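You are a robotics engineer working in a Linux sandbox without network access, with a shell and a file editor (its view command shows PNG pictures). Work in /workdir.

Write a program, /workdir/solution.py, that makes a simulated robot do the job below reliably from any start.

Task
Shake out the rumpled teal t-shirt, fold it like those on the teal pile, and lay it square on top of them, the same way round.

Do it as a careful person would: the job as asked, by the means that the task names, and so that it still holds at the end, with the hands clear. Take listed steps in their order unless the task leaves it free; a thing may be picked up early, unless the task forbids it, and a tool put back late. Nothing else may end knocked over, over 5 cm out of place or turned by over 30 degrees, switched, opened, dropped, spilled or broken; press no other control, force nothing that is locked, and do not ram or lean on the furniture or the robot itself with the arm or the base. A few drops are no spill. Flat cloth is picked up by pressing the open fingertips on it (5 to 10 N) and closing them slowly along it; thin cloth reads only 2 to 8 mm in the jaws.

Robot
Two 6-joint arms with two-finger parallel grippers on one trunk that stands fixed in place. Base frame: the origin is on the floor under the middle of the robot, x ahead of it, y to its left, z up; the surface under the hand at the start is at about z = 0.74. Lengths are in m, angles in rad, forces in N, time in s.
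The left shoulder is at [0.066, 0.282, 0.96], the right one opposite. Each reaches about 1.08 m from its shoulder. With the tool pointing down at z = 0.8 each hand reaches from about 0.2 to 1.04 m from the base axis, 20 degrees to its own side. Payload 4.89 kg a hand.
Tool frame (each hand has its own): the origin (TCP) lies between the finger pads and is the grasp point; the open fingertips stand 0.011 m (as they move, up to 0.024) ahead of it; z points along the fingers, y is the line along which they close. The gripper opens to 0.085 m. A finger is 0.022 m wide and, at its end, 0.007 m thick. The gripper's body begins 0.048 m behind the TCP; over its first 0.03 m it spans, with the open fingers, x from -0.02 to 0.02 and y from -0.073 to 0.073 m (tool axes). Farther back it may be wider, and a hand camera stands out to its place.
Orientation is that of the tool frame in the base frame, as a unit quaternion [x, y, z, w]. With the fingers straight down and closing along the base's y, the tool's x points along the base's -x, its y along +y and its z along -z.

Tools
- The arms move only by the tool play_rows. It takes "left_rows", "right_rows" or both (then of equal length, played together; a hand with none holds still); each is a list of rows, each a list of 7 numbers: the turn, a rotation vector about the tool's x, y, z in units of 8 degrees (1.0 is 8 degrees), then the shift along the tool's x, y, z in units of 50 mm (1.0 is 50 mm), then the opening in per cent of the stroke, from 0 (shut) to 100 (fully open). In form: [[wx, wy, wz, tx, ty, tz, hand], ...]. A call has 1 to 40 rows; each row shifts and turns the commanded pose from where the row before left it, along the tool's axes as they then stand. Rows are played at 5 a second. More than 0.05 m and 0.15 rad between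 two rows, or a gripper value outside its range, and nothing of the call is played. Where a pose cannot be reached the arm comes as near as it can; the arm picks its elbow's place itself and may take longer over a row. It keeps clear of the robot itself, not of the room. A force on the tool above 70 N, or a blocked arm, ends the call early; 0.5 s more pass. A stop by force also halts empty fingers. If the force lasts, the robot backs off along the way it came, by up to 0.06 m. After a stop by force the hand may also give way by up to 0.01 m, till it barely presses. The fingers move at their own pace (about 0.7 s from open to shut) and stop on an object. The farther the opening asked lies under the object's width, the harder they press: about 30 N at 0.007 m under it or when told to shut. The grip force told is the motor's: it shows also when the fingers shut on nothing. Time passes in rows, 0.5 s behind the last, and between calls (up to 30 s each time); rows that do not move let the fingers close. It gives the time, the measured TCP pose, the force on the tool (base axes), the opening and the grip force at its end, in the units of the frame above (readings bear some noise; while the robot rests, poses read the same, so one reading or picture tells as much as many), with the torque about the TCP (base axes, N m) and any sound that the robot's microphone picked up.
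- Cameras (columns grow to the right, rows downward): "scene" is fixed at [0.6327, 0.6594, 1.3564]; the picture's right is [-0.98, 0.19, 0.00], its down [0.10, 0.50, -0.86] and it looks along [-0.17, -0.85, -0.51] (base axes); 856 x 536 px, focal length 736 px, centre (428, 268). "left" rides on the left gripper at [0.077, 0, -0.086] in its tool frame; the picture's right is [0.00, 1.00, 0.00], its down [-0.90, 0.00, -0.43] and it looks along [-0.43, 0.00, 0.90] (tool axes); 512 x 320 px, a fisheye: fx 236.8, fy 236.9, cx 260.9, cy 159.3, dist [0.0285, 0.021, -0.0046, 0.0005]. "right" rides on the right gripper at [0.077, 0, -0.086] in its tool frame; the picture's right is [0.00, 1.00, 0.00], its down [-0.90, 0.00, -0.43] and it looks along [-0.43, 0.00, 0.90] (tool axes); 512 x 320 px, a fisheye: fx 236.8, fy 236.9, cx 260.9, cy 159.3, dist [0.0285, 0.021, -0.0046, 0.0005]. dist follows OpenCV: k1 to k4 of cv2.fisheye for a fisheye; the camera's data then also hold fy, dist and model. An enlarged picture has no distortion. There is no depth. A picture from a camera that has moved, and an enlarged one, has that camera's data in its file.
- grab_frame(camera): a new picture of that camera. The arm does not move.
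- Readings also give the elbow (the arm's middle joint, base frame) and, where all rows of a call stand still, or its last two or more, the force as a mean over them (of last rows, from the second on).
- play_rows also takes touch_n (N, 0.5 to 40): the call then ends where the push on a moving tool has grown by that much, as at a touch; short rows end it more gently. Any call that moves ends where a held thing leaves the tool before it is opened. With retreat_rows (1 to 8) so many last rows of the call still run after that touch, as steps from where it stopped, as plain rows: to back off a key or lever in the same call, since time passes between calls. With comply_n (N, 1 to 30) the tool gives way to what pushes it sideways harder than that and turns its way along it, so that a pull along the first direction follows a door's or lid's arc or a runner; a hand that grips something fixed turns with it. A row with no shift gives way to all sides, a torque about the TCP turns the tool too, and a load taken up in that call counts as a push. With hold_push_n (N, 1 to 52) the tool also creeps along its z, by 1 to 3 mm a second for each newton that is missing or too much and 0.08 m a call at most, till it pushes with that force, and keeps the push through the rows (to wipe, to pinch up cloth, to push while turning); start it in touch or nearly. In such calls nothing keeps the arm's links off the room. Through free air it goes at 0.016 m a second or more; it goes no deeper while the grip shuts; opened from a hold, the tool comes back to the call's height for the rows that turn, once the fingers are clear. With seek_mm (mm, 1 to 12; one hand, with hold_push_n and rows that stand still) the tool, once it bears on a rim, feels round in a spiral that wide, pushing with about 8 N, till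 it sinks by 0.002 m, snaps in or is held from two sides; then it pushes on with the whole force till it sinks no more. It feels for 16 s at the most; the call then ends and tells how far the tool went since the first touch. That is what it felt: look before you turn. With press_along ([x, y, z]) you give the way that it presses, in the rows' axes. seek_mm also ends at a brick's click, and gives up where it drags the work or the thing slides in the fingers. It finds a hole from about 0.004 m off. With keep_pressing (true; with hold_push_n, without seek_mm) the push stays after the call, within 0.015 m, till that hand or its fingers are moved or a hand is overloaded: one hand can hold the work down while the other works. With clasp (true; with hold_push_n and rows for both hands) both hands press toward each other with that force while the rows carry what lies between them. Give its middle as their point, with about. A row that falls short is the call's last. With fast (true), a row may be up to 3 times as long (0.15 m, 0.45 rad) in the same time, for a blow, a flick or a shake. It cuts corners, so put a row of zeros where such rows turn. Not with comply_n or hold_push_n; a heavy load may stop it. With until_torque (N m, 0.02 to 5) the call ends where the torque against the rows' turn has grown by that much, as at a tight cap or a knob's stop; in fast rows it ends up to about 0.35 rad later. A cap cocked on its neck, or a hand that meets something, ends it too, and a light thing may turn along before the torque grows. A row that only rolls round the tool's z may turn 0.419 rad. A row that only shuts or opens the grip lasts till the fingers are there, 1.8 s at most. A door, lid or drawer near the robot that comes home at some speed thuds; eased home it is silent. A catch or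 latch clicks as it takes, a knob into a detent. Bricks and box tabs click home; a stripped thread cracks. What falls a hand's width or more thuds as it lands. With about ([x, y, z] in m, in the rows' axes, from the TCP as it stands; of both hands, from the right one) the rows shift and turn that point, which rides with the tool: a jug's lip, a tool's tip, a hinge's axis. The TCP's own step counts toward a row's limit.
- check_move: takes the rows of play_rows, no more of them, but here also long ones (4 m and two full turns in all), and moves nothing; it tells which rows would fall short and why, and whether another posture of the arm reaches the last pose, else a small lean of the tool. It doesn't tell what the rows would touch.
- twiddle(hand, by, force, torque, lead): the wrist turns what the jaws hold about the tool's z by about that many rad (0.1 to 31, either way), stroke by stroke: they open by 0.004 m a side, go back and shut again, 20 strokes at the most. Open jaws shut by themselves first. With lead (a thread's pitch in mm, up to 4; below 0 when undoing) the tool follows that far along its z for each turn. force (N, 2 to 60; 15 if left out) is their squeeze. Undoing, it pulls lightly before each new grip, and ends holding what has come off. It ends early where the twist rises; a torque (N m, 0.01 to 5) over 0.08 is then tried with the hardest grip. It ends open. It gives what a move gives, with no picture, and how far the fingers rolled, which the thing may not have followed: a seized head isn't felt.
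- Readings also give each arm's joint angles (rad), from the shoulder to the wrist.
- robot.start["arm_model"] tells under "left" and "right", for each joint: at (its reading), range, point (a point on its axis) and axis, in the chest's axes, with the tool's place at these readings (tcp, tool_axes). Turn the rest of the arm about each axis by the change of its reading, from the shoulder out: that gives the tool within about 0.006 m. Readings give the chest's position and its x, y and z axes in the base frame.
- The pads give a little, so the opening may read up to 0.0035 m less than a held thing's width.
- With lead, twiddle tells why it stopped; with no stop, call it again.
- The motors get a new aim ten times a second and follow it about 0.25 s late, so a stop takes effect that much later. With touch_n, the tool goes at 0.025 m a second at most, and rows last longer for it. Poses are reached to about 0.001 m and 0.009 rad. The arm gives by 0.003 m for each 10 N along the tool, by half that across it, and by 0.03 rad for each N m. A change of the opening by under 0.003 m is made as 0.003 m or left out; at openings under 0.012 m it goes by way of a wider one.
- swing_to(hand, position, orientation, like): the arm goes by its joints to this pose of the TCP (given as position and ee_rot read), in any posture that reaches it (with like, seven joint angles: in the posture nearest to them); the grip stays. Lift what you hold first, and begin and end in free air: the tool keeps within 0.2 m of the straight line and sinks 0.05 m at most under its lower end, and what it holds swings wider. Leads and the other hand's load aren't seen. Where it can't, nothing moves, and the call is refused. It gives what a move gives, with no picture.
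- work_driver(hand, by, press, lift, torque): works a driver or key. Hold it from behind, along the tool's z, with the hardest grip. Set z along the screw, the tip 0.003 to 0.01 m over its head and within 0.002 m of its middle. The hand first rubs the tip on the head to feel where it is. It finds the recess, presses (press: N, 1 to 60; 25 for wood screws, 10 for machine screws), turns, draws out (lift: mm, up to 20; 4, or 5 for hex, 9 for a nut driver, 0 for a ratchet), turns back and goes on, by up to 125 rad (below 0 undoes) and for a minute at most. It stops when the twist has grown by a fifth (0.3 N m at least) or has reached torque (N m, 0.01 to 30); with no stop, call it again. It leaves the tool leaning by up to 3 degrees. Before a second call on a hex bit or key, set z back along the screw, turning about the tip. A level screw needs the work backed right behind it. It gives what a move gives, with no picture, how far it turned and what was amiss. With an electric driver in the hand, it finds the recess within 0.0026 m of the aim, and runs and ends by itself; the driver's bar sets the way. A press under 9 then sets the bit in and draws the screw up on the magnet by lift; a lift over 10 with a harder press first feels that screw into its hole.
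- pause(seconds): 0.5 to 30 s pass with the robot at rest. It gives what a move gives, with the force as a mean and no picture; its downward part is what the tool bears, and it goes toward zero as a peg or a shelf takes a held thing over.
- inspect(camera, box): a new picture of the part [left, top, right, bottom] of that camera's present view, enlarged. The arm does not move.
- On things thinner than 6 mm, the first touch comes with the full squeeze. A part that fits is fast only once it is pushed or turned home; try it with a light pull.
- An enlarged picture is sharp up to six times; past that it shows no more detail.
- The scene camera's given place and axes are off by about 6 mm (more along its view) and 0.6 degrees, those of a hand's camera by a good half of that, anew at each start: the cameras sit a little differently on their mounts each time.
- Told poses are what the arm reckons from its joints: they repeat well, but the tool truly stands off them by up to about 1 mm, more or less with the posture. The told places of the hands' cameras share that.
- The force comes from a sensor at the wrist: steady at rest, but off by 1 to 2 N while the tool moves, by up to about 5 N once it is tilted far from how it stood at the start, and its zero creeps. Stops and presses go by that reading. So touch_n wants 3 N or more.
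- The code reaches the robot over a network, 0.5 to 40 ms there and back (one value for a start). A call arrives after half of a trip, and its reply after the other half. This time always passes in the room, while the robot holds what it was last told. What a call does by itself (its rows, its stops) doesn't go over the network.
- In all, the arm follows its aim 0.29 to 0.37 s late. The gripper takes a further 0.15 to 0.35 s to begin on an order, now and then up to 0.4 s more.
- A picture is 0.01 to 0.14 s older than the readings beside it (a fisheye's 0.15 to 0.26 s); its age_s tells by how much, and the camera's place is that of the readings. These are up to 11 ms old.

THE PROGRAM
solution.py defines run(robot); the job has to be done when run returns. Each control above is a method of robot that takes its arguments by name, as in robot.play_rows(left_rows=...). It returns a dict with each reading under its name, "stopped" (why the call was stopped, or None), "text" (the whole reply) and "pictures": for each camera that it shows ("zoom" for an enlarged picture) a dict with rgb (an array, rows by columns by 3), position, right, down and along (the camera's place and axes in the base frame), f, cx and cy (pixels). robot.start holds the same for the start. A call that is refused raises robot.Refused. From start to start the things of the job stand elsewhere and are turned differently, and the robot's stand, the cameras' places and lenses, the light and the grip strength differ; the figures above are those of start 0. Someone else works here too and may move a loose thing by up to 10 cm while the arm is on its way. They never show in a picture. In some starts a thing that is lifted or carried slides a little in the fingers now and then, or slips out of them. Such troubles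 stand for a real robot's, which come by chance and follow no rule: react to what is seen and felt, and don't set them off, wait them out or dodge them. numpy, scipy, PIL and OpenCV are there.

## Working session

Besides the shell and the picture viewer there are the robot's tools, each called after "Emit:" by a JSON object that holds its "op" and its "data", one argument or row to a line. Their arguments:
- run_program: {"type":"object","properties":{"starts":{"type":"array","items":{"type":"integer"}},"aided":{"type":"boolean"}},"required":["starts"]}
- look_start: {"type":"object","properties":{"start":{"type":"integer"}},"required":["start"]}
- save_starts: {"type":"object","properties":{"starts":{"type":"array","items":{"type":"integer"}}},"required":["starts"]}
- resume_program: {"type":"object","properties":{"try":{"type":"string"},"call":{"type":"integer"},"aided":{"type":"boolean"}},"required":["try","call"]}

Start 0 reads:
clock: 0.0
left_position: [0.5901, 0.3073, 1.0765]
left_ee_rot: [-0.001, 1.0, 0.0, 0.0]
left_wrist_force: [0.0, 0.0, 0.0]
left_wrist_torque: [0.0, 0.0, 0.0]
left_width: 0.0853
left_grasp_force: 0.0
left_joint angles: [-0.04, 0.091, 0.0, 1.646, 1.737, 1.571, -0.04]
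left_elbow: [0.0989, 0.4149, 1.383]
right_position: [0.5442, -0.1342, 1.0842]
right_ee_rot: [0.0, 1.0, 0.001, 0.001]
right_wrist_force: [0.0, 0.0, 0.0]
right_wrist_torque: [0.0, 0.0, 0.0]
right_width: 0.0853
right_grasp_force: 0.1
right_joint angles: [0.291, 0.134, 0.0, 1.576, 1.712, 1.571, 0.291]
right_elbow: [0.1131, -0.3971, 1.381]
chest position: [-0.0, -0.0001, 0.96]
chest axes: [[1.0, 0.0004, 0.0], [-0.0004, 1.0, 0.0], [0.0, 0.0, 1.0]]
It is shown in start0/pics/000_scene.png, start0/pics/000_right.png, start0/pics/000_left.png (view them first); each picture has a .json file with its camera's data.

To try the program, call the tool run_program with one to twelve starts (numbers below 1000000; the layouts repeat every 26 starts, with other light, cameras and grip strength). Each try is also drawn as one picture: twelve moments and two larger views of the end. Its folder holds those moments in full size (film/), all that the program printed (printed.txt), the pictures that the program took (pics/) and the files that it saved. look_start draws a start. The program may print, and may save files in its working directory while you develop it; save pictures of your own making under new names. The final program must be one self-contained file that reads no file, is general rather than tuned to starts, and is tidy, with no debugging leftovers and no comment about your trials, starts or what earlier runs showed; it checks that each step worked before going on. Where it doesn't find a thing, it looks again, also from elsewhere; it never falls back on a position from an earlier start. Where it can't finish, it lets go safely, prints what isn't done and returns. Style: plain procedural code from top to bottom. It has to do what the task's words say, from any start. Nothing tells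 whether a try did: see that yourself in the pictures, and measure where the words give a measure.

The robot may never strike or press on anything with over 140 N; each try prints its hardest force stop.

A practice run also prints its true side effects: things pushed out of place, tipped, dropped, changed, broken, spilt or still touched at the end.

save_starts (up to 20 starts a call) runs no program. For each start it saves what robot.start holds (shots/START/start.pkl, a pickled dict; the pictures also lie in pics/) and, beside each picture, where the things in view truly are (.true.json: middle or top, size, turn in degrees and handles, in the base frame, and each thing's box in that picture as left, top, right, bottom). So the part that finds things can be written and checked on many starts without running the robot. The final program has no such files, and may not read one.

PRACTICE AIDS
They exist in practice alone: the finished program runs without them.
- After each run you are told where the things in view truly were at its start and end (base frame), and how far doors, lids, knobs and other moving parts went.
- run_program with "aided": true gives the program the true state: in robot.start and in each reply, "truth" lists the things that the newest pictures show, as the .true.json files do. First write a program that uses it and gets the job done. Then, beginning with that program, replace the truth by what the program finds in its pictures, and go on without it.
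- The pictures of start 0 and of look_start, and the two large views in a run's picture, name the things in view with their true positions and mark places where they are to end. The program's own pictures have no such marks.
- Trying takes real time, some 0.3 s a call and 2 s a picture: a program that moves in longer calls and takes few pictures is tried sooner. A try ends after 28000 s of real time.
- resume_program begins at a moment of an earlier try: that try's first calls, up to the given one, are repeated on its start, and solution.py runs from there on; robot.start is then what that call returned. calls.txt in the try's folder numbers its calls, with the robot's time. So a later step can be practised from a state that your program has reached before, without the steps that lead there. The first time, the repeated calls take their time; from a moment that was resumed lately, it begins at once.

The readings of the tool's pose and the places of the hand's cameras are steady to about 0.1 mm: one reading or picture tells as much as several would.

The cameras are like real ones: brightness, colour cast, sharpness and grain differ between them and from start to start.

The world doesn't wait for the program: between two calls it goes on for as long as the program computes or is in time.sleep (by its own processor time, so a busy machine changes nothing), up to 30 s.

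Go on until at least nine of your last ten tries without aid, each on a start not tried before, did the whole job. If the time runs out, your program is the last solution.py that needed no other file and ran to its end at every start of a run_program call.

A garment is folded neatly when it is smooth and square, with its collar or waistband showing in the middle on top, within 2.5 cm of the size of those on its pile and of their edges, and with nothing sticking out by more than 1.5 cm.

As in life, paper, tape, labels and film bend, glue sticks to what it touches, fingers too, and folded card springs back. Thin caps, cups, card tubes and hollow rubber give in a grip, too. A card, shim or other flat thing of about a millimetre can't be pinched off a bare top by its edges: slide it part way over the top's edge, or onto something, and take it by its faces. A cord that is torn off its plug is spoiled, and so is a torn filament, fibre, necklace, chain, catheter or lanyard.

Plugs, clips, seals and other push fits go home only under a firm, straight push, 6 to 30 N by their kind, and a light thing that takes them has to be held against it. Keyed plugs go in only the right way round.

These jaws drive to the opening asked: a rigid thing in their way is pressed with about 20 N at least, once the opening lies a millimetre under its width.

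```bash
cd /workdir; ls -laR . | head -50; cat start0/pics/*.json; nproc; free -g; python3 -c "import cv2, scipy, numpy; print(cv2.__version__, scipy.__version__, numpy.__version__)"; pip list 2>/dev/null | head -80
```

```text
.:
total 16
drwxr-xr-x  4 agent agent 4096 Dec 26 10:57 .
drwxr-xr-x 22 root  root  4096 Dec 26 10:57 ..
drwxr-xr-x  2 agent agent 4096 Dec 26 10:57 pics
drwxr-xr-x  3 agent agent 4096 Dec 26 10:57 start0

./pics:
total 8
drwxr-xr-x 2 agent agent 4096 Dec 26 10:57 .
drwxr-xr-x 4 agent agent 4096 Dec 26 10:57 ..

./start0:
total 12
drwxr-xr-x 3 agent agent 4096 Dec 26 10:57 .
drwxr-xr-x 4 agent agent 4096 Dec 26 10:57 ..
drwxr-xr-x 2 agent agent 4096 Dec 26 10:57 pics

./start0/pics:
total 1020
drwxr-xr-x 2 agent agent   4096 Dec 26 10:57 .
drwxr-xr-x 3 agent agent   4096 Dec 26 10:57 ..
-rw-r--r-- 1 agent agent    270 Jan  1  1970 000_left.json
-rw-r--r-- 1 agent agent 201705 Jan  1  1970 000_left.png
-rw-r--r-- 1 agent agent    269 Jan  1  1970 000_right.json
-rw-r--r-- 1 agent agent 200160 Jan  1  1970 000_right.png
-rw-r--r-- 1 agent agent    198 Jan  1  1970 000_scene.json
-rw-r--r-- 1 agent agent 616206 Jan  1  1970 000_scene.png
{"position": [0.513, 0.3056, 1.1626], "right": [-0.0014, 1.0, -0.0004], "down": [0.9029, 0.0015, 0.4297], "along": [0.4297, 0.0004, -0.9029], "f": 236.8, "cx": 260.9, "cy": 159.3, "fy": 236.9, "dist": [0.0285, 0.021, -0.0046, 0.0005], "model": "fisheye", "age_s": 0.196}{"position": [0.4678, -0.1337, 1.17], "right": [-0.0006, 1.0, 0.0011], "down": [0.9028, 0.0001, 0.4301], "along": [0.4301, 0.0013, -0.9028], "f": 236.8, "cx": 260.9, "cy": 159.3, "fy": 236.9, "dist": [0.0285, 0.021, -0.0046, 0.0005], "model": "fisheye", "age_s": 0.227}{"position": [0.6327, 0.6594, 1.3564], "right": [-0.9812, 0.1928, 0.0], "down": [0.0979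, 0.4984, -0.8614], "along": [-0.1661, -0.8453, -0.5079], "f": 736.3, "cx": 428.0, "cy": 268.0, "age_s": 0.034}2
               total        used        free      shared  buff/cache   available
Mem:               3           0           3           0           0           3
Swap:              0           0           0
4.12.0 1.16.1 2.3.5
```

View /workdir/start0/pics/000_scene.png

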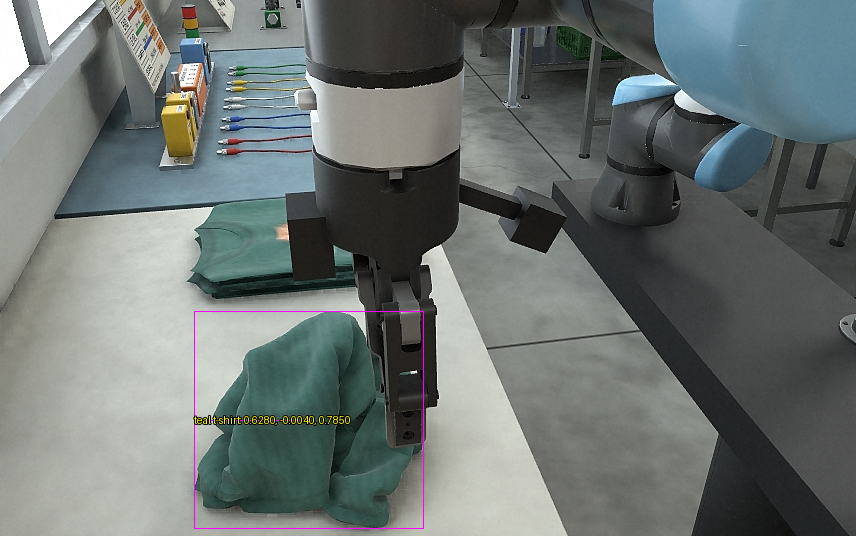

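View /workdir/start0/pics/000_right.png

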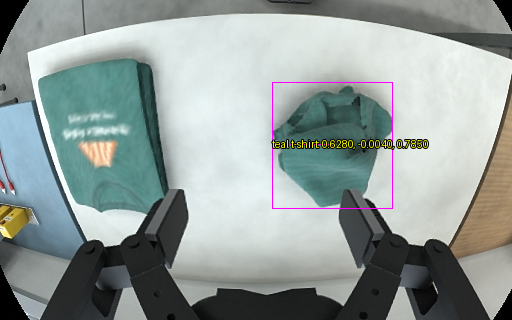

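View /workdir/start0/pics/000_left.png

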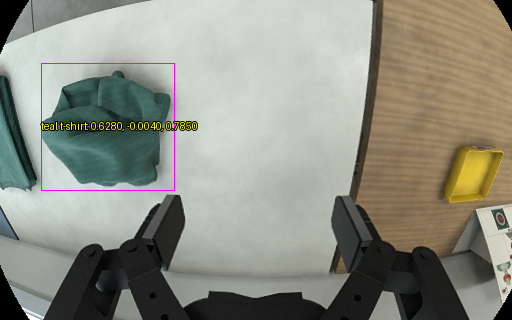

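Emit:
{"op": "save_starts", "data": {
  "starts": [0,1,2,3,4,5,6,7,8,9,10,11,12]
}}

```text
shots/0: start.pkl, pics/000_scene.true.json, pics/000_right.true.json, pics/000_left.true.json
shots/1: start.pkl, pics/000_scene.true.json, pics/000_right.true.json, pics/000_left.true.json
shots/2: start.pkl, pics/000_scene.true.json, pics/000_right.true.json, pics/000_left.true.json
shots/3: start.pkl, pics/000_scene.true.json, pics/000_right.true.json, pics/000_left.true.json
shots/4: start.pkl, pics/000_scene.true.json, pics/000_right.true.json, pics/000_left.true.json
shots/5: start.pkl, pics/000_scene.true.json, pics/000_right.true.json, pics/000_left.true.json
shots/6: start.pkl, pics/000_scene.true.json, pics/000_right.true.json, pics/000_left.true.json
shots/7: start.pkl, pics/000_scene.true.json, pics/000_right.true.json, pics/000_left.true.json
shots/8: start.pkl, pics/000_scene.true.json, pics/000_right.true.json, pics/000_left.true.json
shots/9: start.pkl, pics/000_scene.true.json, pics/000_right.true.json, pics/000_left.true.json
shots/10: start.pkl, pics/000_scene.true.json, pics/000_right.true.json, pics/000_left.true.json
shots/11: start.pkl, pics/000_scene.true.json, pics/000_right.true.json, pics/000_left.true.json
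shots/12: start.pkl, pics/000_scene.true.json, pics/000_right.true.json, pics/000_left.true.json
```

```bash
cd /workdir; cat shots/0/pics/*.true.json; echo; python3 -c "
import pickle
s=pickle.load(open('shots/0/start.pkl','rb'))
for k,v in s.items():
    if k=='pictures':
        for c,p in v.items(): print(c,{a:(b if a!='rgb' else b.shape) for a,b in p.items()})
    else: print(k,':',v)
"
for i in $(seq 0 12); do echo $i; cat shots/$i/pics/000_right.true.json; echo; done; which gcc g++ cc clang; python3 --version; python3 -c "help('modules')" 2>/dev/null | tail -80 | tr -s ' \n' ' ' | head -c 4000
```

```text
{"time_s": 0.0, "things": [{"name": "teal t-shirt", "centre": [0.628, -0.004, 0.785], "corners": [[0.534, -0.047, 0.83], [0.689, -0.095, 0.741], [0.779, 0.047, 0.742], [0.579, 0.134, 0.741]], "top_z": 0.873, "own_corners": [[0.626, -0.016, 0.795], [0.713, 0.008, 0.741], [0.65, -0.018, 0.741], [0.625, 0.122, 0.741]], "lies_open": 0.13, "neck": [0.632, 0.034, 0.744], "box": [41, 63, 174, 190]}]}{"time_s": 0.0, "things": [{"name": "teal t-shirt", "centre": [0.628, -0.004, 0.785], "corners": [[0.534, -0.047, 0.83], [0.689, -0.095, 0.741], [0.779, 0.047, 0.742], [0.579, 0.134, 0.741]], "top_z": 0.873, "own_corners": [[0.626, -0.016, 0.795], [0.713, 0.008, 0.741], [0.65, -0.018, 0.741], [0.625, 0.122, 0.741]], "lies_open": 0.13, "neck": [0.632, 0.034, 0.744], "box": [272, 82, 392, 208]}]}{"time_s": 0.0, "things": [{"name": "teal t-shirt", "centre": [0.628, -0.004, 0.785], "corners": [[0.534, -0.047, 0.83], [0.689, -0.095, 0.741], [0.779, 0.047, 0.742], [0.579, 0.134, 0.741]], "top_z": 0.873, "own_corners": [[0.626, -0.016, 0.795], [0.713, 0.008, 0.741], [0.65, -0.018, 0.741], [0.625, 0.122, 0.741]], "lies_open": 0.13, "neck": [0.632, 0.034, 0.744], "box": [194, 311,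 423, 528]}]}
stopped : None
text : clock: 0.0
left_position: [0.5901, 0.3073, 1.0765]
left_ee_rot: [-0.001, 1.0, 0.0, 0.0]
left_wrist_force: [0.0, 0.0, 0.0]
left_wrist_torque: [0.0, 0.0, 0.0]
left_width: 0.0853
left_grasp_force: 0.0
left_joint angles: [-0.04, 0.091, 0.0, 1.646, 1.737, 1.571, -0.04]
left_elbow: [0.0989, 0.4149, 1.383]
right_position: [0.5442, -0.1342, 1.0842]
right_ee_rot: [0.0, 1.0, 0.001, 0.001]
right_wrist_force: [0.0, 0.0, 0.0]
right_wrist_torque: [0.0, 0.0, 0.0]
right_width: 0.0853
right_grasp_force: 0.1
right_joint angles: [0.291, 0.134, 0.0, 1.576, 1.712, 1.571, 0.291]
right_elbow: [0.1131, -0.3971, 1.381]
chest position: [-0.0, -0.0001, 0.96]
chest axes: [[1.0, 0.0004, 0.0], [-0.0004, 1.0, 0.0], [0.0, 0.0, 1.0]]
clock : 0.0
left_position : [0.5901, 0.3073, 1.0765]
left_ee_rot : [-0.001, 1.0, 0.0, 0.0]
left_wrist_force : [0.0, 0.0, 0.0]
left_wrist_torque : [0.0, 0.0, 0.0]
left_width : 0.0853
left_grasp_force : 0.0
left_joint angles : [-0.04, 0.091, 0.0, 1.646, 1.737, 1.571, -0.04]
left_elbow : [0.0989, 0.4149, 1.383]
right_position : [0.5442, -0.1342, 1.0842]
right_ee_rot : [0.0, 1.0, 0.001, 0.001]
right_wrist_force : [0.0, 0.0, 0.0]
right_wrist_torque : [0.0, 0.0, 0.0]
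right_width : 0.0853
right_grasp_force : 0.1
right_joint angles : [0.291, 0.134, 0.0, 1.576, 1.712, 1.571, 0.291]
right_elbow : [0.1131, -0.3971, 1.381]
chest position : [-0.0, -0.0001, 0.96]
chest axes : [[1.0, 0.0004, 0.0], [-0.0004, 1.0, 0.0], [0.0, 0.0, 1.0]]
scene {'position': array([0.6327, 0.6594, 1.3564]), 'right': array([-0.9812,  0.1928,  0.    ]), 'down': array([ 0.0979,  0.4984, -0.8614]), 'along': array([-0.1661, -0.8453, -0.5079]), 'f': 736.3, 'cx': 428.0, 'cy': 268.0, 'age_s': 0.034, 'rgb': (536, 856, 3)}
right {'position': array([ 0.4678, -0.1337,  1.17  ]), 'right': array([-6.0e-04,  1.0e+00,  1.1e-03]), 'down': array([9.028e-01, 1.000e-04, 4.301e-01]), 'along': array([ 0.4301,  0.0013, -0.9028]), 'f': 236.8, 'cx': 260.9, 'cy': 159.3, 'fy': 236.9, 'dist': array([ 0.0285,  0.021 , -0.0046,  0.0005]), 'model': 'fisheye', 'age_s': 0.227, 'rgb': (320, 512, 3)}
left {'position': array([0.513 , 0.3056, 1.1626]), 'right': array([-1.4e-03,  1.0e+00, -4.0e-04]), 'down': array([0.9029, 0.0015, 0.4297]), 'along': array([ 4.297e-01,  4.000e-04, -9.029e-01]), 'f': 236.8, 'cx': 260.9, 'cy': 159.3, 'fy': 236.9, 'dist': array([ 0.0285,  0.021 , -0.0046,  0.0005]), 'model': 'fisheye', 'age_s': 0.196, 'rgb': (320, 512, 3)}
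arm_model : {'left': {'at': [-0.04032, 0.09128, 0.0, 1.64515, 1.73625, 1.57062, -0.03962], 'range': [[-2.96706, 2.96706], [-1.65806, 1.95477], [0.0, 0.0], [0.03491, 2.86234], [-1.15192, 4.76475], [-2.96706, 2.96706], [-3.05433, 3.05433]], 'point': [[0.06, 0.42, 0.0], [0.0656, 0.2821, 0.0], [0.0656, 0.2821, 0.0], [0.099, 0.4146, 0.4232], [0.4853, 0.4302, 0.3586], [0.4904, 0.3033, 0.3586], [0.5904, 0.3073, 0.2586]], 'axis': [[0.0, 0.0, -1.0], [-0.0403, 0.9992, 0.0], [0.0, 0.0, 0.0], [-0.0403, 0.9992, 0.0], [0.0403, -0.9992, 0.0], [0.9992, 0.0403, -0.0001], [0.0001, 0.0002, 1.0]], 'slides': [False, False, False, False, False, False, False], 'tcp': [0.5903, 0.3073, 0.1166], 'tool_axes': [[-1.0, -0.0008, 0.0001], [-0.0008, 1.0, -0.0002], [-0.0001, -0.0002, -1.0]]}, 'right': {'at': [0.29147, 0.13491, 0.0, 1.57673, 1.71287, 1.57027, 0.2913], 'range': [[-2.96706, 2.96706], [-1.65806, 1.95477], [0.0, 0.0], [0.03491, 2.86234], [-1.15192, 4.76475], [-2.96706, 2.96706], [-3.05433, 3.05433]], 'point': [[0.06, -0.42, 0.0], [0.0203, -0.2878, 0.0], [0.0203, -0.2878, 0.0], [0.1128, -0.3969, 0.4211], [0.4845, -0.2853, 0.3661], [0.448, -0.1637, 0.3661], [0.5439, -0.1348, 0.2662]], 'axis': [[0.0, 0.0, 1.0], [-0.2874, 0.9578, 0.0], [0.0, 0.0, 0.0], [-0.2874, 0.9578, 0.0], [0.2874, -0.9578, 0.0], [-0.9578, -0.2874, -0.0011], [0.0009, 0.0009, -1.0]], 'slides': [False, False, False, False, False, False, False], 'tcp': [0.544, -0.1347, 0.1242], 'tool_axes': [[-1.0, -0.0002, -0.0009], [-0.0002, 1.0, 0.0009], [0.0009, 0.0009, -1.0]]}}
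0
{"time_s": 0.0, "things": [{"name": "teal t-shirt", "centre": [0.628, -0.004, 0.785], "corners": [[0.534, -0.047, 0.83], [0.689, -0.095, 0.741], [0.779, 0.047, 0.742], [0.579, 0.134, 0.741]], "top_z": 0.873, "own_corners": [[0.626, -0.016, 0.795], [0.713, 0.008, 0.741], [0.65, -0.018, 0.741], [0.625, 0.122, 0.741]], "lies_open": 0.13, "neck": [0.632, 0.034, 0.744], "box": [272, 82, 392, 208]}]}
1
{"time_s": 0.0, "things": [{"name": "teal t-shirt", "centre": [0.764, 0.066, 0.785], "corners": [[0.683, 0.005, 0.826], [0.852, -0.001, 0.741], [0.891, 0.163, 0.742], [0.673, 0.181, 0.741]], "top_z": 0.873, "own_corners": [[0.767, 0.054, 0.795], [0.841, 0.105, 0.741], [0.79, 0.059, 0.741], [0.721, 0.184, 0.741]], "lies_open": 0.13, "neck": [0.756, 0.104, 0.744], "box": [315, 120, 422, 244]}]}
2
{"time_s": 0.0, "things": [{"name": "teal t-shirt", "centre": [0.697, -0.087, 0.785], "corners": [[0.623, -0.157, 0.826], [0.792, -0.143, 0.741], [0.812, 0.024, 0.742], [0.593, 0.017, 0.741]], "top_z": 0.873, "own_corners": [[0.7, -0.098, 0.795], [0.769, -0.039, 0.741], [0.723, -0.09, 0.741], [0.641, 0.026, 0.741]], "lies_open": 0.13, "neck": [0.684, -0.05, 0.744], "box": [302, 131, 418, 255]}, {"name": "folded teal t-shirt", "centre": [0.691, -0.584, 0.769], "size": [0.286, 0.372, 0.02], "yaw": -89.0, "tilt": 0, "foot_top_z": [0.76, 0.779], "box": [35, 89, 182, 255]}, {"name": "folded teal t-shirt", "centre": [0.708, -0.579, 0.749], "size": [0.286, 0.372, 0.02], "yaw": -91.0, "tilt": 0, "foot_top_z": [0.736, 0.762], "box": [47, 92, 185, 244]}]}
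3
{"time_s": 0.0, "things": [{"name": "teal t-shirt", "centre": [0.716, 0.117, 0.785], "corners": [[0.628, 0.065, 0.826], [0.796, 0.042, 0.741], [0.853, 0.201, 0.742], [0.637, 0.241, 0.741]], "top_z": 0.873, "own_corners": [[0.717, 0.105, 0.795], [0.797, 0.148, 0.741], [0.741, 0.108, 0.741], [0.686, 0.239, 0.741]], "lies_open": 0.13, "neck": [0.711, 0.156, 0.744], "box": [307, 125, 418, 240]}]}
4
{"time_s": 0.0, "things": [{"name": "teal t-shirt", "centre": [0.72, 0.011, 0.785], "corners": [[0.621, -0.017, 0.83], [0.767, -0.089, 0.741], [0.878, 0.037, 0.742], [0.693, 0.155, 0.741]], "top_z": 0.873, "own_corners": [[0.717, -0.001, 0.795], [0.807, 0.009, 0.741], [0.741, -0.007, 0.741], [0.738, 0.135, 0.741]], "lies_open": 0.13, "neck": [0.731, 0.048, 0.744], "box": [372, 82, 475, 207]}, {"name": "folded teal t-shirt", "centre": [0.691, -0.534, 0.769], "size": [0.286, 0.372, 0.02], "yaw": -89.0, "tilt": 0, "foot_top_z": [0.76, 0.779], "box": [50, 8, 224, 212]}, {"name": "folded teal t-shirt", "centre": [0.708, -0.529, 0.749], "size": [0.286, 0.372, 0.02], "yaw": -91.0, "tilt": 0, "foot_top_z": [0.736, 0.762], "box": [195, 18, 226, 197]}]}
5
{"time_s": 0.0, "things": [{"name": "teal t-shirt", "centre": [0.689, -0.073, 0.785], "corners": [[0.621, -0.149, 0.83], [0.783, -0.132, 0.741], [0.808, 0.035, 0.742], [0.589, 0.034, 0.741]], "top_z": 0.873, "own_corners": [[0.693, -0.084, 0.795], [0.763, -0.028, 0.741], [0.716, -0.077, 0.741], [0.637, 0.041, 0.741]], "lies_open": 0.13, "neck": [0.678, -0.036, 0.744], "box": [332, 117, 432, 239]}, {"name": "folded teal t-shirt", "centre": [0.741, -0.584, 0.769], "size": [0.286, 0.372, 0.02], "yaw": -89.0, "tilt": 0, "foot_top_z": [0.76, 0.779], "box": [77, 110, 216, 252]}]}
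6
{"time_s": 0.0, "things": [{"name": "teal t-shirt", "centre": [0.651, 0.057, 0.785], "corners": [[0.568, -0.004, 0.83], [0.729, -0.02, 0.741], [0.789, 0.137, 0.742], [0.575, 0.182, 0.741]], "top_z": 0.873, "own_corners": [[0.651, 0.045, 0.795], [0.732, 0.086, 0.741], [0.676, 0.047, 0.741], [0.623, 0.179, 0.741]], "lies_open": 0.13, "neck": [0.647, 0.095, 0.744], "box": [330, 67, 439, 192]}, {"name": "folded teal t-shirt", "centre": [0.691, -0.434, 0.769], "size": [0.286, 0.372, 0.02], "yaw": -89.0, "tilt": 0, "foot_top_z": [0.76, 0.779], "box": [70, 46, 219, 216]}, {"name": "folded teal t-shirt", "centre": [0.708, -0.429, 0.749], "size": [0.286, 0.372, 0.02], "yaw": -91.0, "tilt": 0, "foot_top_z": [0.736, 0.762], "box": [197, 55, 220, 206]}]}
7
{"time_s": 0.0, "things": [{"name": "teal t-shirt", "centre": [0.735, -0.105, 0.785], "corners": [[0.646, -0.156, 0.83], [0.806, -0.19, 0.741], [0.882, -0.04, 0.742], [0.673, 0.028, 0.741]], "top_z": 0.873, "own_corners": [[0.735, -0.117, 0.795], [0.82, -0.085, 0.741], [0.759, -0.117, 0.741], [0.721, 0.02, 0.741]], "lies_open": 0.13, "neck": [0.736, -0.066, 0.744], "box": [285, 100, 404, 228]}, {"name": "folded teal t-shirt", "centre": [0.691, -0.584, 0.769], "size": [0.286, 0.372, 0.02], "yaw": -89.0, "tilt": 0, "foot_top_z": [0.76, 0.779], "box": [32, 32, 181, 213]}]}
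8
{"time_s": 0.0, "things": [{"name": "teal t-shirt", "centre": [0.698, -0.022, 0.785], "corners": [[0.587, 0.073, 0.741], [0.638, -0.106, 0.83], [0.797, -0.071, 0.741], [0.805, 0.097, 0.742]], "top_z": 0.873, "own_corners": [[0.702, -0.033, 0.795], [0.766, 0.03, 0.741], [0.725, -0.024, 0.741], [0.634, 0.086, 0.741]], "lies_open": 0.13, "neck": [0.682, 0.013, 0.744], "box": [320, 58, 440, 206]}, {"name": "folded teal t-shirt", "centre": [0.691, -0.534, 0.769], "size": [0.286, 0.372, 0.02], "yaw": -89.0, "tilt": 0, "foot_top_z": [0.76, 0.779], "box": [21, 10, 186, 211]}, {"name": "folded teal t-shirt", "centre": [0.708, -0.529, 0.749], "size": [0.286, 0.372, 0.02], "yaw": -91.0, "tilt": 0, "foot_top_z": [0.736, 0.762], "box": [139, 20, 189, 199]}]}
9
{"time_s": 0.0, "things": [{"name": "teal t-shirt", "centre": [0.38, 0.178, 0.785], "corners": [[0.294, 0.121, 0.83], [0.455, 0.098, 0.741], [0.522, 0.252, 0.742], [0.31, 0.307, 0.741]], "top_z": 0.873, "own_corners": [[0.38, 0.166, 0.795], [0.463, 0.203, 0.741], [0.405, 0.167, 0.741], [0.358, 0.302, 0.741]], "lies_open": 0.13, "neck": [0.378, 0.217, 0.744], "box": [336, -58, 472, 97]}]}
10
{"time_s": 0.0, "things": [{"name": "teal t-shirt", "centre": [0.654, 0.071, 0.785], "corners": [[0.553, 0.05, 0.83], [0.694, -0.032, 0.741], [0.813, 0.086, 0.742], [0.637, 0.216, 0.741]], "top_z": 0.873, "own_corners": [[0.65, 0.059, 0.795], [0.74, 0.063, 0.741], [0.673, 0.051, 0.741], [0.68, 0.194, 0.741]], "lies_open": 0.13, "neck": [0.667, 0.107, 0.744], "box": [363, 75, 461, 187]}, {"name": "folded teal t-shirt", "centre": [0.741, -0.484, 0.769], "size": [0.286, 0.372, 0.02], "yaw": -89.0, "tilt": 0, "foot_top_z": [0.76, 0.779], "box": [87, 74, 226, 228]}, {"name": "folded teal t-shirt", "centre": [0.758, -0.479, 0.749], "size": [0.286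, 0.372, 0.02], "yaw": -91.0, "tilt": 0, "foot_top_z": [0.736, 0.762], "box": [209, 80, 229, 218]}]}
11
{"time_s": 0.0, "things": [{"name": "teal t-shirt", "centre": [0.754, 0.069, 0.785], "corners": [[0.635, 0.154, 0.741], [0.702, -0.02, 0.83], [0.857, 0.029, 0.741], [0.85, 0.197, 0.742]], "top_z": 0.873, "own_corners": [[0.76, 0.058, 0.795], [0.818, 0.128, 0.741], [0.781, 0.07, 0.741], [0.68, 0.171, 0.741]], "lies_open": 0.13, "neck": [0.736, 0.103, 0.744], "box": [336, 109, 443, 250]}, {"name": "folded teal t-shirt", "centre": [0.741, -0.484, 0.769], "size": [0.286, 0.372, 0.02], "yaw": -89.0, "tilt": 0, "foot_top_z": [0.76, 0.779], "box": [34, 63, 178, 241]}, {"name": "folded teal t-shirt", "centre": [0.758, -0.479, 0.749], "size": [0.286, 0.372, 0.02], "yaw": -91.0, "tilt": 0, "foot_top_z": [0.736, 0.762], "box": [148, 70, 187, 231]}]}
12
{"time_s": 0.0, "things": [{"name": "teal t-shirt", "centre": [0.725, 0.018, 0.785], "corners": [[0.642, -0.043, 0.83], [0.804, -0.058, 0.741], [0.863, 0.1, 0.742], [0.648, 0.143, 0.741]], "top_z": 0.873, "own_corners": [[0.726, 0.006, 0.795], [0.806, 0.048, 0.741], [0.75, 0.009, 0.741], [0.696, 0.141, 0.741]], "lies_open": 0.13, "neck": [0.721, 0.057, 0.744], "box": [289, 109, 396, 220]}]}
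Python 3.13.15
__future__ _string fileinput resource __hello__ _strptime fnmatch rlcompleter __phello__ _struct fractions robot_link _abc _suggestions fsspec runpy _aix_support _symtable ftplib sched _android_support _sysconfig functools scipy _apple_support _sysconfigdata__linux_x86_64-linux-gnu gc secrets _ast _testbuffer genericpath select _asyncio _testcapi getopt selectors _bisect _testclinic getpass shelve _blake2 _testclinic_limited gettext shlex _bz2 _testexternalinspection glfw shutil _codecs _testimportmultiple glob signal _codecs_cn _testinternalcapi graphlib site _codecs_hk _testlimitedcapi grp smtplib _codecs_iso2022 _testmultiphase gzip socket _codecs_jp _testsinglephase hashlib socketserver _codecs_kr _thread heapq sqlite3 _codecs_tw _threading_local hmac sre_compile _collections _tokenize html sre_constants _collections_abc _tracemalloc http sre_parse _colorize _typing idlelib ssl _compat_pickle _uuid imaplib stat _compression _warnings importlib statistics _contextvars _weakref importlib_resources string _csv _weakrefset inspect stringprep _ctypes _xxtestfuzz io struct _ctypes_test _zoneinfo ipaddress subprocess _curses abc itertools symtable _curses_panel absl json sys _datetime antigravity keyword sysconfig _dbm argparse linecache syslog _decimal array locale tabnanny _elementtree ast logging tarfile _functools asyncio lzma tempfile _gdbm atexit mailbox termios _hashlib base64 marshal test _heapq bdb math textwrap _imp binascii mimetypes this _interpchannels bisect mmap threading _interpqueues builtins modulefinder time _interpreters bz2 mujoco timeit _io cProfile multiprocessing tkinter _ios_support calendar netrc token _json cmath ntpath tokenize _locale cmd nturl2path tomllib _lsprof code numbers trace _lzma codecs numpy traceback _markupbase codeop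 opcode tracemalloc _md5 collections operator tty _multibytecodec colorsys optparse turtle _multiprocessing compileall os turtledemo _opcode concurrent pathlib types _opcode_metadata configparser pdb typing _operator contextlib pickle typing_extensions _osx_support contextvars pickletools unicodedata _pickle copy pkgutil unittest _posixshmem copyreg platform urllib _posixsubprocess csv plistlib uuid _py_abc ctypes poplib venv _pydatetime curses posix warnings _pydecimal cv2 posixpath wave _pyio dataclasses pprint weakref _pylong datetime profile webbrowser _pyrepl dbm pstats wsgiref _queue decimal pty xml _random difflib pwd xmlrpc _sha1 dis py_compile xxlimited _sha2 doctest pyclbr xxlimited_35 _sha3 email pydoc xxsubtype _signal encodings pydoc_data zipapp _sitebuiltins ensurepip pyexpat zipfile _socket enum queue zipimport _sqlite3 errno quopri zipp _sre etils random zlib _ssl faulthandler re zoneinfo Enter any module name to get more help. Or, type "modules spam" to search for modules whose name or summary contain the string "spam". which: no gcc in (/usr/local/sbin:/usr/local/bin:/usr/sbin:/usr/bin:/sbin:/bin)
which: no g++ in (/usr/local/sbin:/usr/local/bin:/usr/sbin:/usr/bin:/sbin:/bin)
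which: no cc in (/usr/local/sbin:/usr/local/bin:/usr/sbin:/usr/bin:/sbin:/bin)
which: no clang in (/usr/local/sbin:/usr/local/bin:/usr/sbin:/usr/bin:/sbin:/bin)
```

```bash
cd /workdir; mkdir -p tmp; cat > tmp/mont.py <<'E'
import cv2, numpy as np, sys
def mont(starts,out):
    rows=[]
    for i in starts:
        ims=[cv2.imread(f'shots/{i}/pics/000_{c}.png') for c in ('scene','right','left')]
        ims=[cv2.resize(a,(400,250),interpolation=cv2.INTER_AREA) for a in ims]
        r=np.hstack(ims); cv2.putText(r,str(i),(5,20),0,0.7,(0,0,255),2); rows.append(r)
    cv2.imwrite(out,np.vstack(rows))
mont([int(a) for a in sys.argv[2:]],sys.argv[1])
E
python3 tmp/mont.py tmp/m1.png 1 2 3 4 5 6
```

```text
(no output)
```

View /workdir/tmp/m1.png

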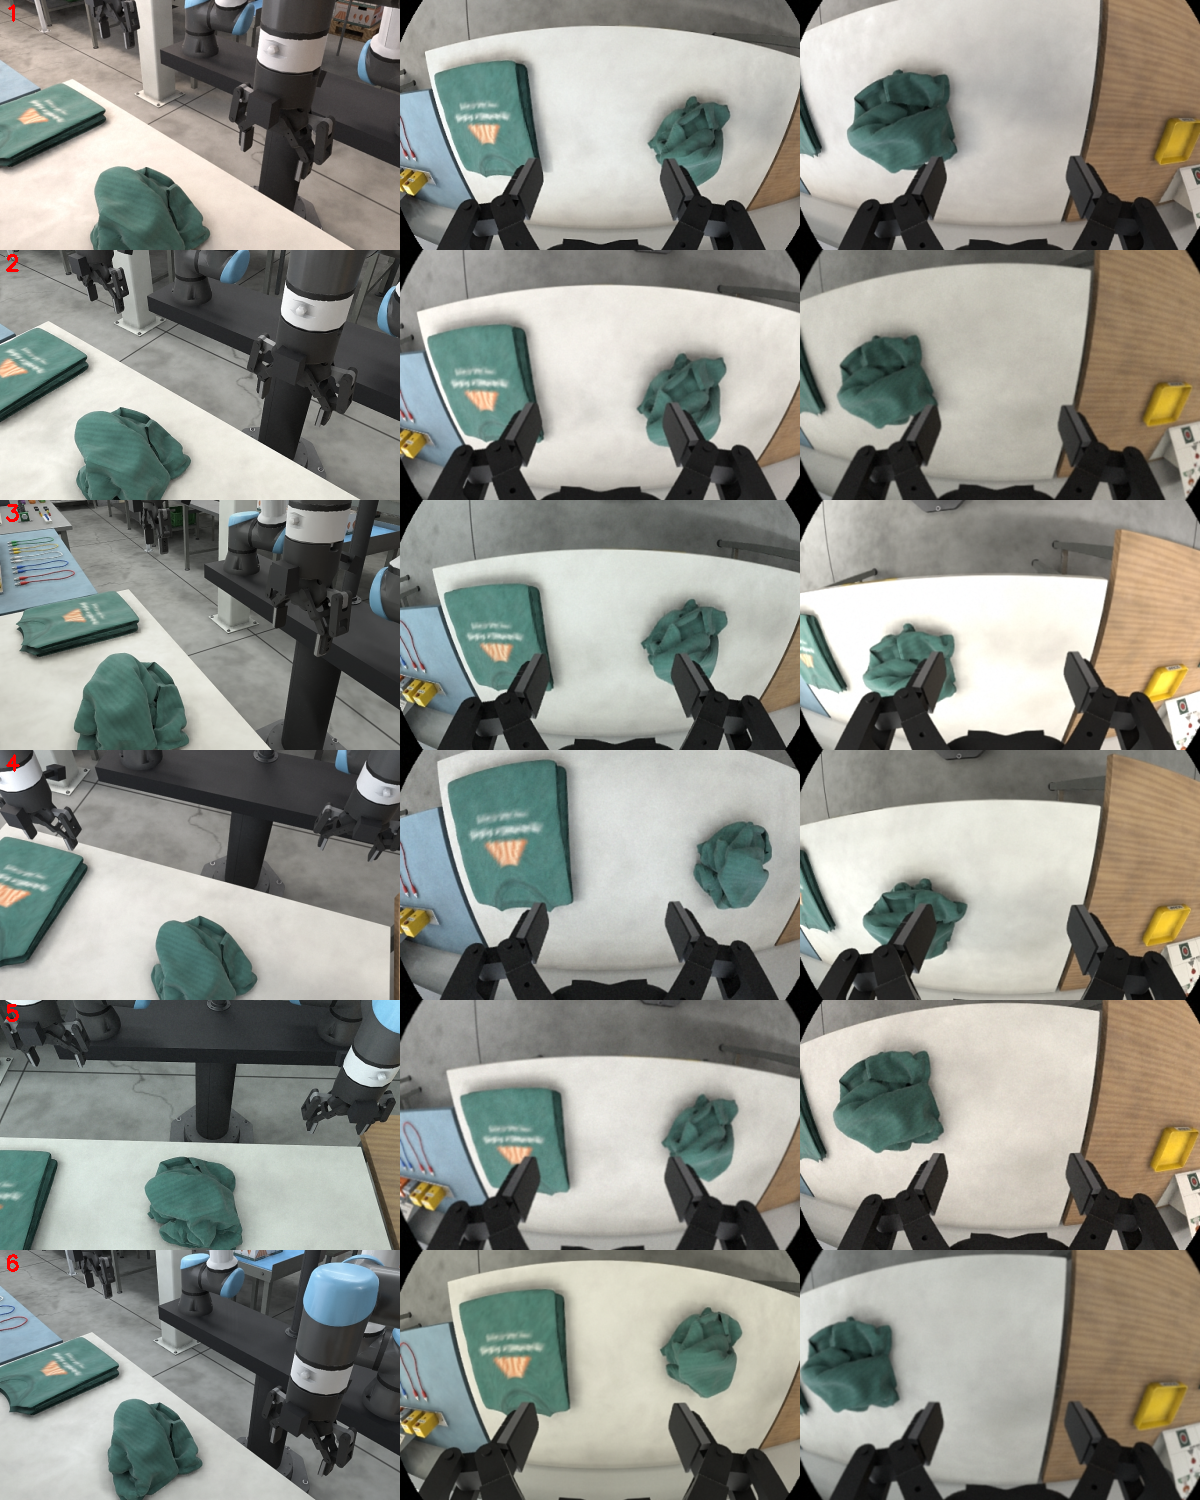

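Emit:
{"op": "save_starts", "data": {
  "starts": [13,14,15,16,17,18,19,20,21,22,23,24,25]
}}

```text
shots/13: start.pkl, pics/000_scene.true.json, pics/000_right.true.json, pics/000_left.true.json
shots/14: start.pkl, pics/000_scene.true.json, pics/000_right.true.json, pics/000_left.true.json
shots/15: start.pkl, pics/000_scene.true.json, pics/000_right.true.json, pics/000_left.true.json
shots/16: start.pkl, pics/000_scene.true.json, pics/000_right.true.json, pics/000_left.true.json
shots/17: start.pkl, pics/000_scene.true.json, pics/000_right.true.json, pics/000_left.true.json
shots/18: start.pkl, pics/000_scene.true.json, pics/000_right.true.json, pics/000_left.true.json
shots/19: start.pkl, pics/000_scene.true.json, pics/000_right.true.json, pics/000_left.true.json
shots/20: start.pkl, pics/000_scene.true.json, pics/000_right.true.json, pics/000_left.true.json
shots/21: start.pkl, pics/000_scene.true.json, pics/000_right.true.json, pics/000_left.true.json
shots/22: start.pkl, pics/000_scene.true.json, pics/000_right.true.json, pics/000_left.true.json
shots/23: start.pkl, pics/000_scene.true.json, pics/000_right.true.json, pics/000_left.true.json
shots/24: start.pkl, pics/000_scene.true.json, pics/000_right.true.json, pics/000_left.true.json
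shots/25: start.pkl, pics/000_scene.true.json, pics/000_right.true.json, pics/000_left.true.json
```

```bash
cd /workdir; python3 - <<'E'
import json,pickle,numpy as np,cv2
for i in range(26):
    th={}
    for c in ('scene','right','left'):
        for t in json.load(open(f'shots/{i}/pics/000_{c}.true.json'))['things']:
            th[(t['name'],tuple(t['centre']))]=t
    s=pickle.load(open(f'shots/{i}/start.pkl','rb'))
    o=f"{i} "
    for (n,c),t in th.items():
        if n=='teal t-shirt':
            oc=np.array(t['own_corners']); d=oc[3]-oc[0]
            o+=f"shirt {c[:2]} a={np.degrees(np.arctan2(d[1],d[0])):.0f} L={np.linalg.norm(d):.3f} "
        else: o+=f"| {n[:6]} {c} {t.get('yaw')} "
    print(o,'cam',np.round(s['pictures']['scene']['position'],2),'ch',s['chest position'])
ims=[]
for i in range(7,26):
    a=cv2.resize(cv2.imread(f'shots/{i}/pics/000_right.png'),(320,200),interpolation=cv2.INTER_AREA); cv2.putText(a,str(i),(5,20),0,0.7,(0,0,255),2); ims.append(a)
ims.append(ims[-1]*0)
cv2.imwrite('tmp/m1.png',np.vstack([np.hstack(ims[k:k+4]) for k in range(0,20,4)]))
E
```

```text
0 shirt (0.628, -0.004) a=90 L=0.148  cam [0.63 0.66 1.36] ch [-0.0, -0.0001, 0.96]
1 shirt (0.764, 0.066) a=109 L=0.148  cam [1.03 0.48 1.36] ch [0.0001, -0.0, 0.9601]
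2 shirt (0.697, -0.087) a=115 L=0.148 | folded (0.691, -0.584, 0.769) -89.0 | folded (0.708, -0.579, 0.749) -91.0  cam [0.95 0.34 1.42] ch [0.0001, 0.0, 0.9601]
3 shirt (0.716, 0.117) a=103 L=0.148  cam [0.85 0.7  1.31] ch [-0.0001, -0.0002, 0.9602]
4 shirt (0.72, 0.011) a=81 L=0.148 | folded (0.691, -0.534, 0.769) -89.0 | folded (0.708, -0.529, 0.749) -91.0  cam [1.   0.11 1.57] ch [-0.0001, -0.0, 0.9599]
5 shirt (0.689, -0.073) a=114 L=0.147 | folded (0.741, -0.584, 0.769) -89.0  cam [ 1.05 -0.04  1.57] ch [0.0001, -0.0002, 0.9599]
6 shirt (0.651, 0.057) a=102 L=0.147 | folded (0.691, -0.434, 0.769) -89.0 | folded (0.708, -0.429, 0.749) -91.0  cam [0.96 0.59 1.46] ch [-0.0001, -0.0001, 0.9601]
7 shirt (0.735, -0.105) a=96 L=0.148 | folded (0.691, -0.584, 0.769) -89.0  cam [0.88 0.34 1.5 ] ch [-0.0001, -0.0001, 0.9599]
8 shirt (0.698, -0.022) a=120 L=0.147 | folded (0.691, -0.534, 0.769) -89.0 | folded (0.708, -0.529, 0.749) -91.0  cam [0.98 0.45 1.35] ch [0.0002, -0.0001, 0.9601]
9 shirt (0.38, 0.178) a=99 L=0.148  cam [ 0.3  -0.33  1.59] ch [-0.0001, 0.0001, 0.96]
10 shirt (0.654, 0.071) a=77 L=0.148 | folded (0.741, -0.484, 0.769) -89.0 | folded (0.758, -0.479, 0.749) -91.0  cam [ 0.9  -0.45  1.5 ] ch [-0.0, -0.0003, 0.96]
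11 shirt (0.754, 0.069) a=125 L=0.149 | folded (0.741, -0.484, 0.769) -89.0 | folded (0.758, -0.479, 0.749) -91.0  cam [0.96 0.54 1.33] ch [-0.0, -0.0, 0.96]
12 shirt (0.725, 0.018) a=103 L=0.148  cam [0.98 0.39 1.45] ch [-0.0001, 0.0002, 0.96]
13 shirt (0.525, -0.085) a=109 L=0.148 | folded (0.541, -0.584, 0.769) -89.0 | folded (0.558, -0.579, 0.749) -91.0  cam [0.22 0.39 1.6 ] ch [0.0002, 0.0001, 0.9598]
14 shirt (0.568, -0.006) a=87 L=0.147 | folded (0.541, -0.484, 0.769) -89.0 | folded (0.558, -0.479, 0.749) -91.0  cam [0.31 0.75 1.42] ch [-0.0001, -0.0002, 0.96]
15 shirt (0.568, -0.01) a=93 L=0.147  cam [0.89 0.43 1.44] ch [-0.0001, 0.0001, 0.9601]
16 shirt (0.689, -0.017) a=109 L=0.149  cam [0.91 0.21 1.55] ch [-0.0001, 0.0001, 0.9601]
17 shirt (0.723, -0.039) a=95 L=0.148  cam [1.04 0.42 1.48] ch [-0.0001, 0.0001, 0.96]
18 shirt (0.628, -0.107) a=108 L=0.148 | folded (0.641, -0.584, 0.769) -89.0 | folded (0.658, -0.579, 0.749) -91.0  cam [ 0.88 -0.51  1.41] ch [-0.0, -0.0002, 0.9602]
19 shirt (0.637, 0.002) a=107 L=0.147 | folded (0.591, -0.484, 0.769) -89.0  cam [ 0.17 -0.25  1.53] ch [-0.0, 0.0001, 0.9597]
20 shirt (0.708, -0.057) a=102 L=0.147  cam [ 0.87 -0.3   1.57] ch [-0.0, -0.0001, 0.96]
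21 shirt (0.649, -0.071) a=109 L=0.148 | folded (0.641, -0.534, 0.769) -89.0 | folded (0.658, -0.529, 0.749) -91.0  cam [0.89 0.35 1.44] ch [-0.0001, -0.0001, 0.96]
22 shirt (0.704, -0.235) a=91 L=0.147 | folded (0.691, -0.734, 0.769) -89.0 | folded (0.708, -0.729, 0.749) -91.0  cam [ 0.02 -0.58  1.35] ch [-0.0001, 0.0001, 0.9601]
23 shirt (0.66, -0.065) a=99 L=0.148  cam [ 0.9  -0.24  1.48] ch [0.0, 0.0001, 0.9598]
24 shirt (0.575, -0.05) a=89 L=0.148 | folded (0.591, -0.534, 0.769) -89.0 | folded (0.608, -0.529, 0.749) -91.0  cam [0.87 0.46 1.43] ch [-0.0001, 0.0001, 0.96]
25 shirt (0.679, 0.141) a=79 L=0.148 | folded (0.691, -0.434, 0.769) -89.0 | folded (0.708, -0.429, 0.749) -91.0  cam [ 0.9  -0.37  1.42] ch [-0.0, -0.0002, 0.9601]
```

View /workdir/tmp/m1.png

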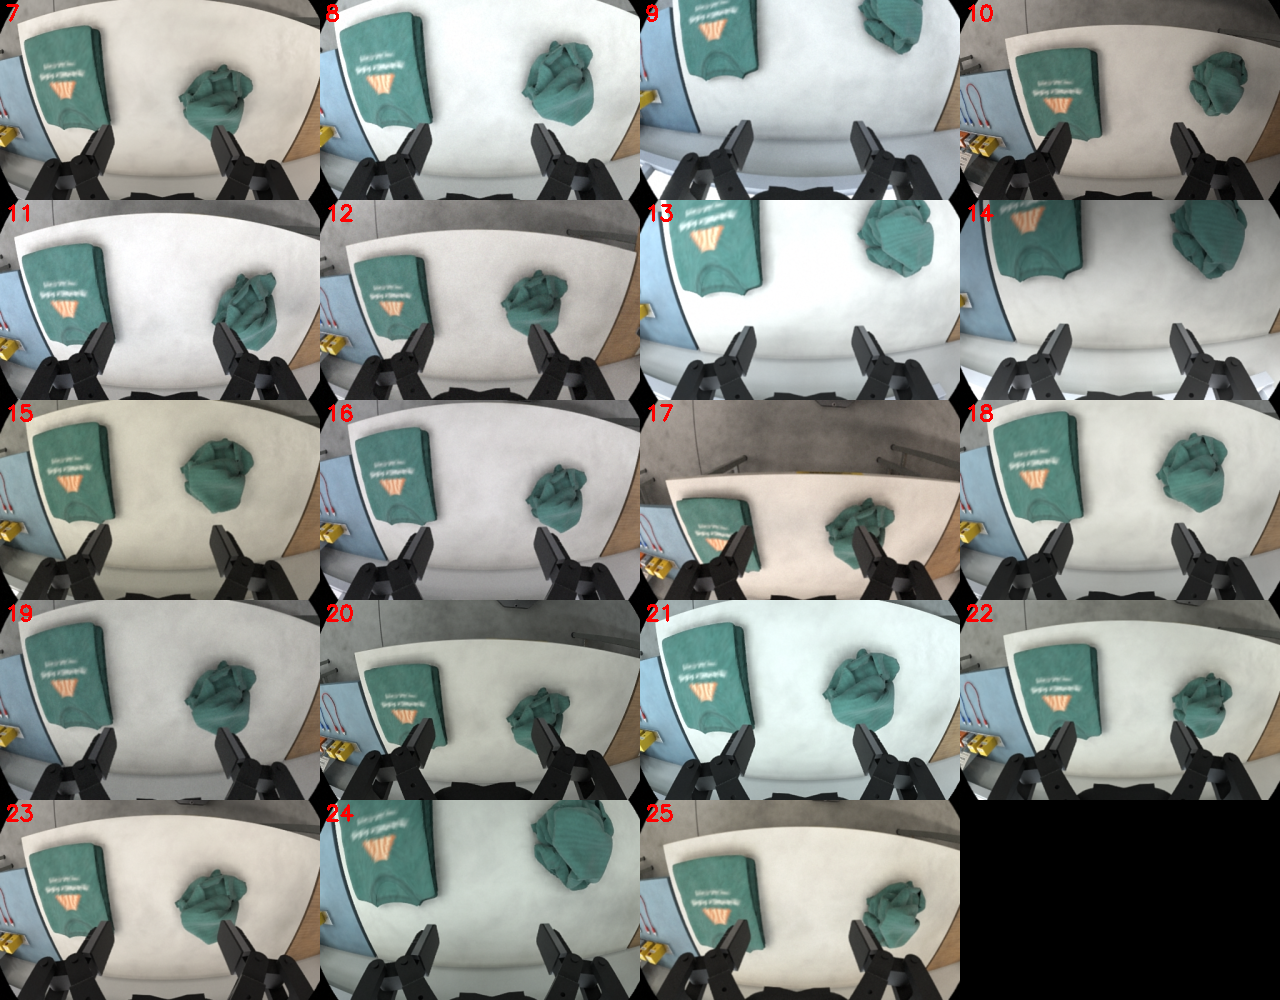

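```bash
cd /workdir; cat > tmp/vis.py <<'E'
import numpy as np, cv2, json, pickle
def load(path):
    d=json.load(open(path.replace('.png','.json'))); d['rgb']=cv2.imread(path)[:,:,::-1].copy()
    for k in ('position','right','down','along'): d[k]=np.array(d[k])
    return d
def project(pic,P):
    d=np.asarray(P,float)-pic['position']
    x,y,z=d@pic['right'],d@pic['down'],d@pic['along']
    if pic.get('model')=='fisheye':
        r=np.hypot(x,y)+1e-12; t=np.arctan2(r,z); k=pic['dist']
        td=t*(1+k[0]*t**2+k[1]*t**4+k[2]*t**6+k[3]*t**8)
        return np.stack([pic['cx']+pic['f']*td*x/r,pic['cy']+pic['fy']*td*y/r],-1)
    z=np.where(z>1e-3,z,1e-6)
    return np.stack([pic['cx']+pic['f']*x/z,pic['cy']+pic.get('fy',pic['f'])*y/z],-1)
def ortho(pic,z=0.74,x0=0.1,x1=1.25,y0=-1.0,y1=0.9,res=0.002):
    xs=np.arange(x1,x0,-res); ys=np.arange(y1,y0,-res)
    X,Y=np.meshgrid(xs,ys,indexing='ij')
    uv=project(pic,np.stack([X,Y,np.full_like(X,z)],-1)).astype(np.float32)
    return cv2.remap(pic['rgb'],uv[...,0],uv[...,1],cv2.INTER_CUBIC)
def grid(im,x0=0.1,x1=1.25,y0=-1.0,y1=0.9,res=0.002,step=0.1):
    im=im.copy()
    for x in np.arange(np.ceil(x0/step)*step,x1,step):
        r=int(round((x1-x)/res)); cv2.putText(im,f'{x:.2f}',(0,r),0,0.35,(255,0,0),1)
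        for y in np.arange(np.ceil(y0/step)*step,y1,step):
            c=int(round((y1-y)/res)); cv2.drawMarker(im,(c,r),(255,0,0),0,5,1)
    for y in np.arange(np.ceil(y0/step)*step,y1,step):
        c=int(round((y1-y)/res)); cv2.putText(im,f'{y:.2f}',(c-12,10),0,0.35,(255,0,0),1)
    return im
def save(p,im): cv2.imwrite(p,np.ascontiguousarray(im[:,:,::-1]))
E
python3 - <<'E'
import sys; sys.path.insert(0,'tmp')
from vis import *
s=pickle.load(open('shots/6/start.pkl','rb'))
a=grid(ortho(s['pictures']['right'])); b=grid(ortho(s['pictures']['left']))
save('tmp/m1.png',np.vstack([a,b]))
E
```

```text
(no output)
```

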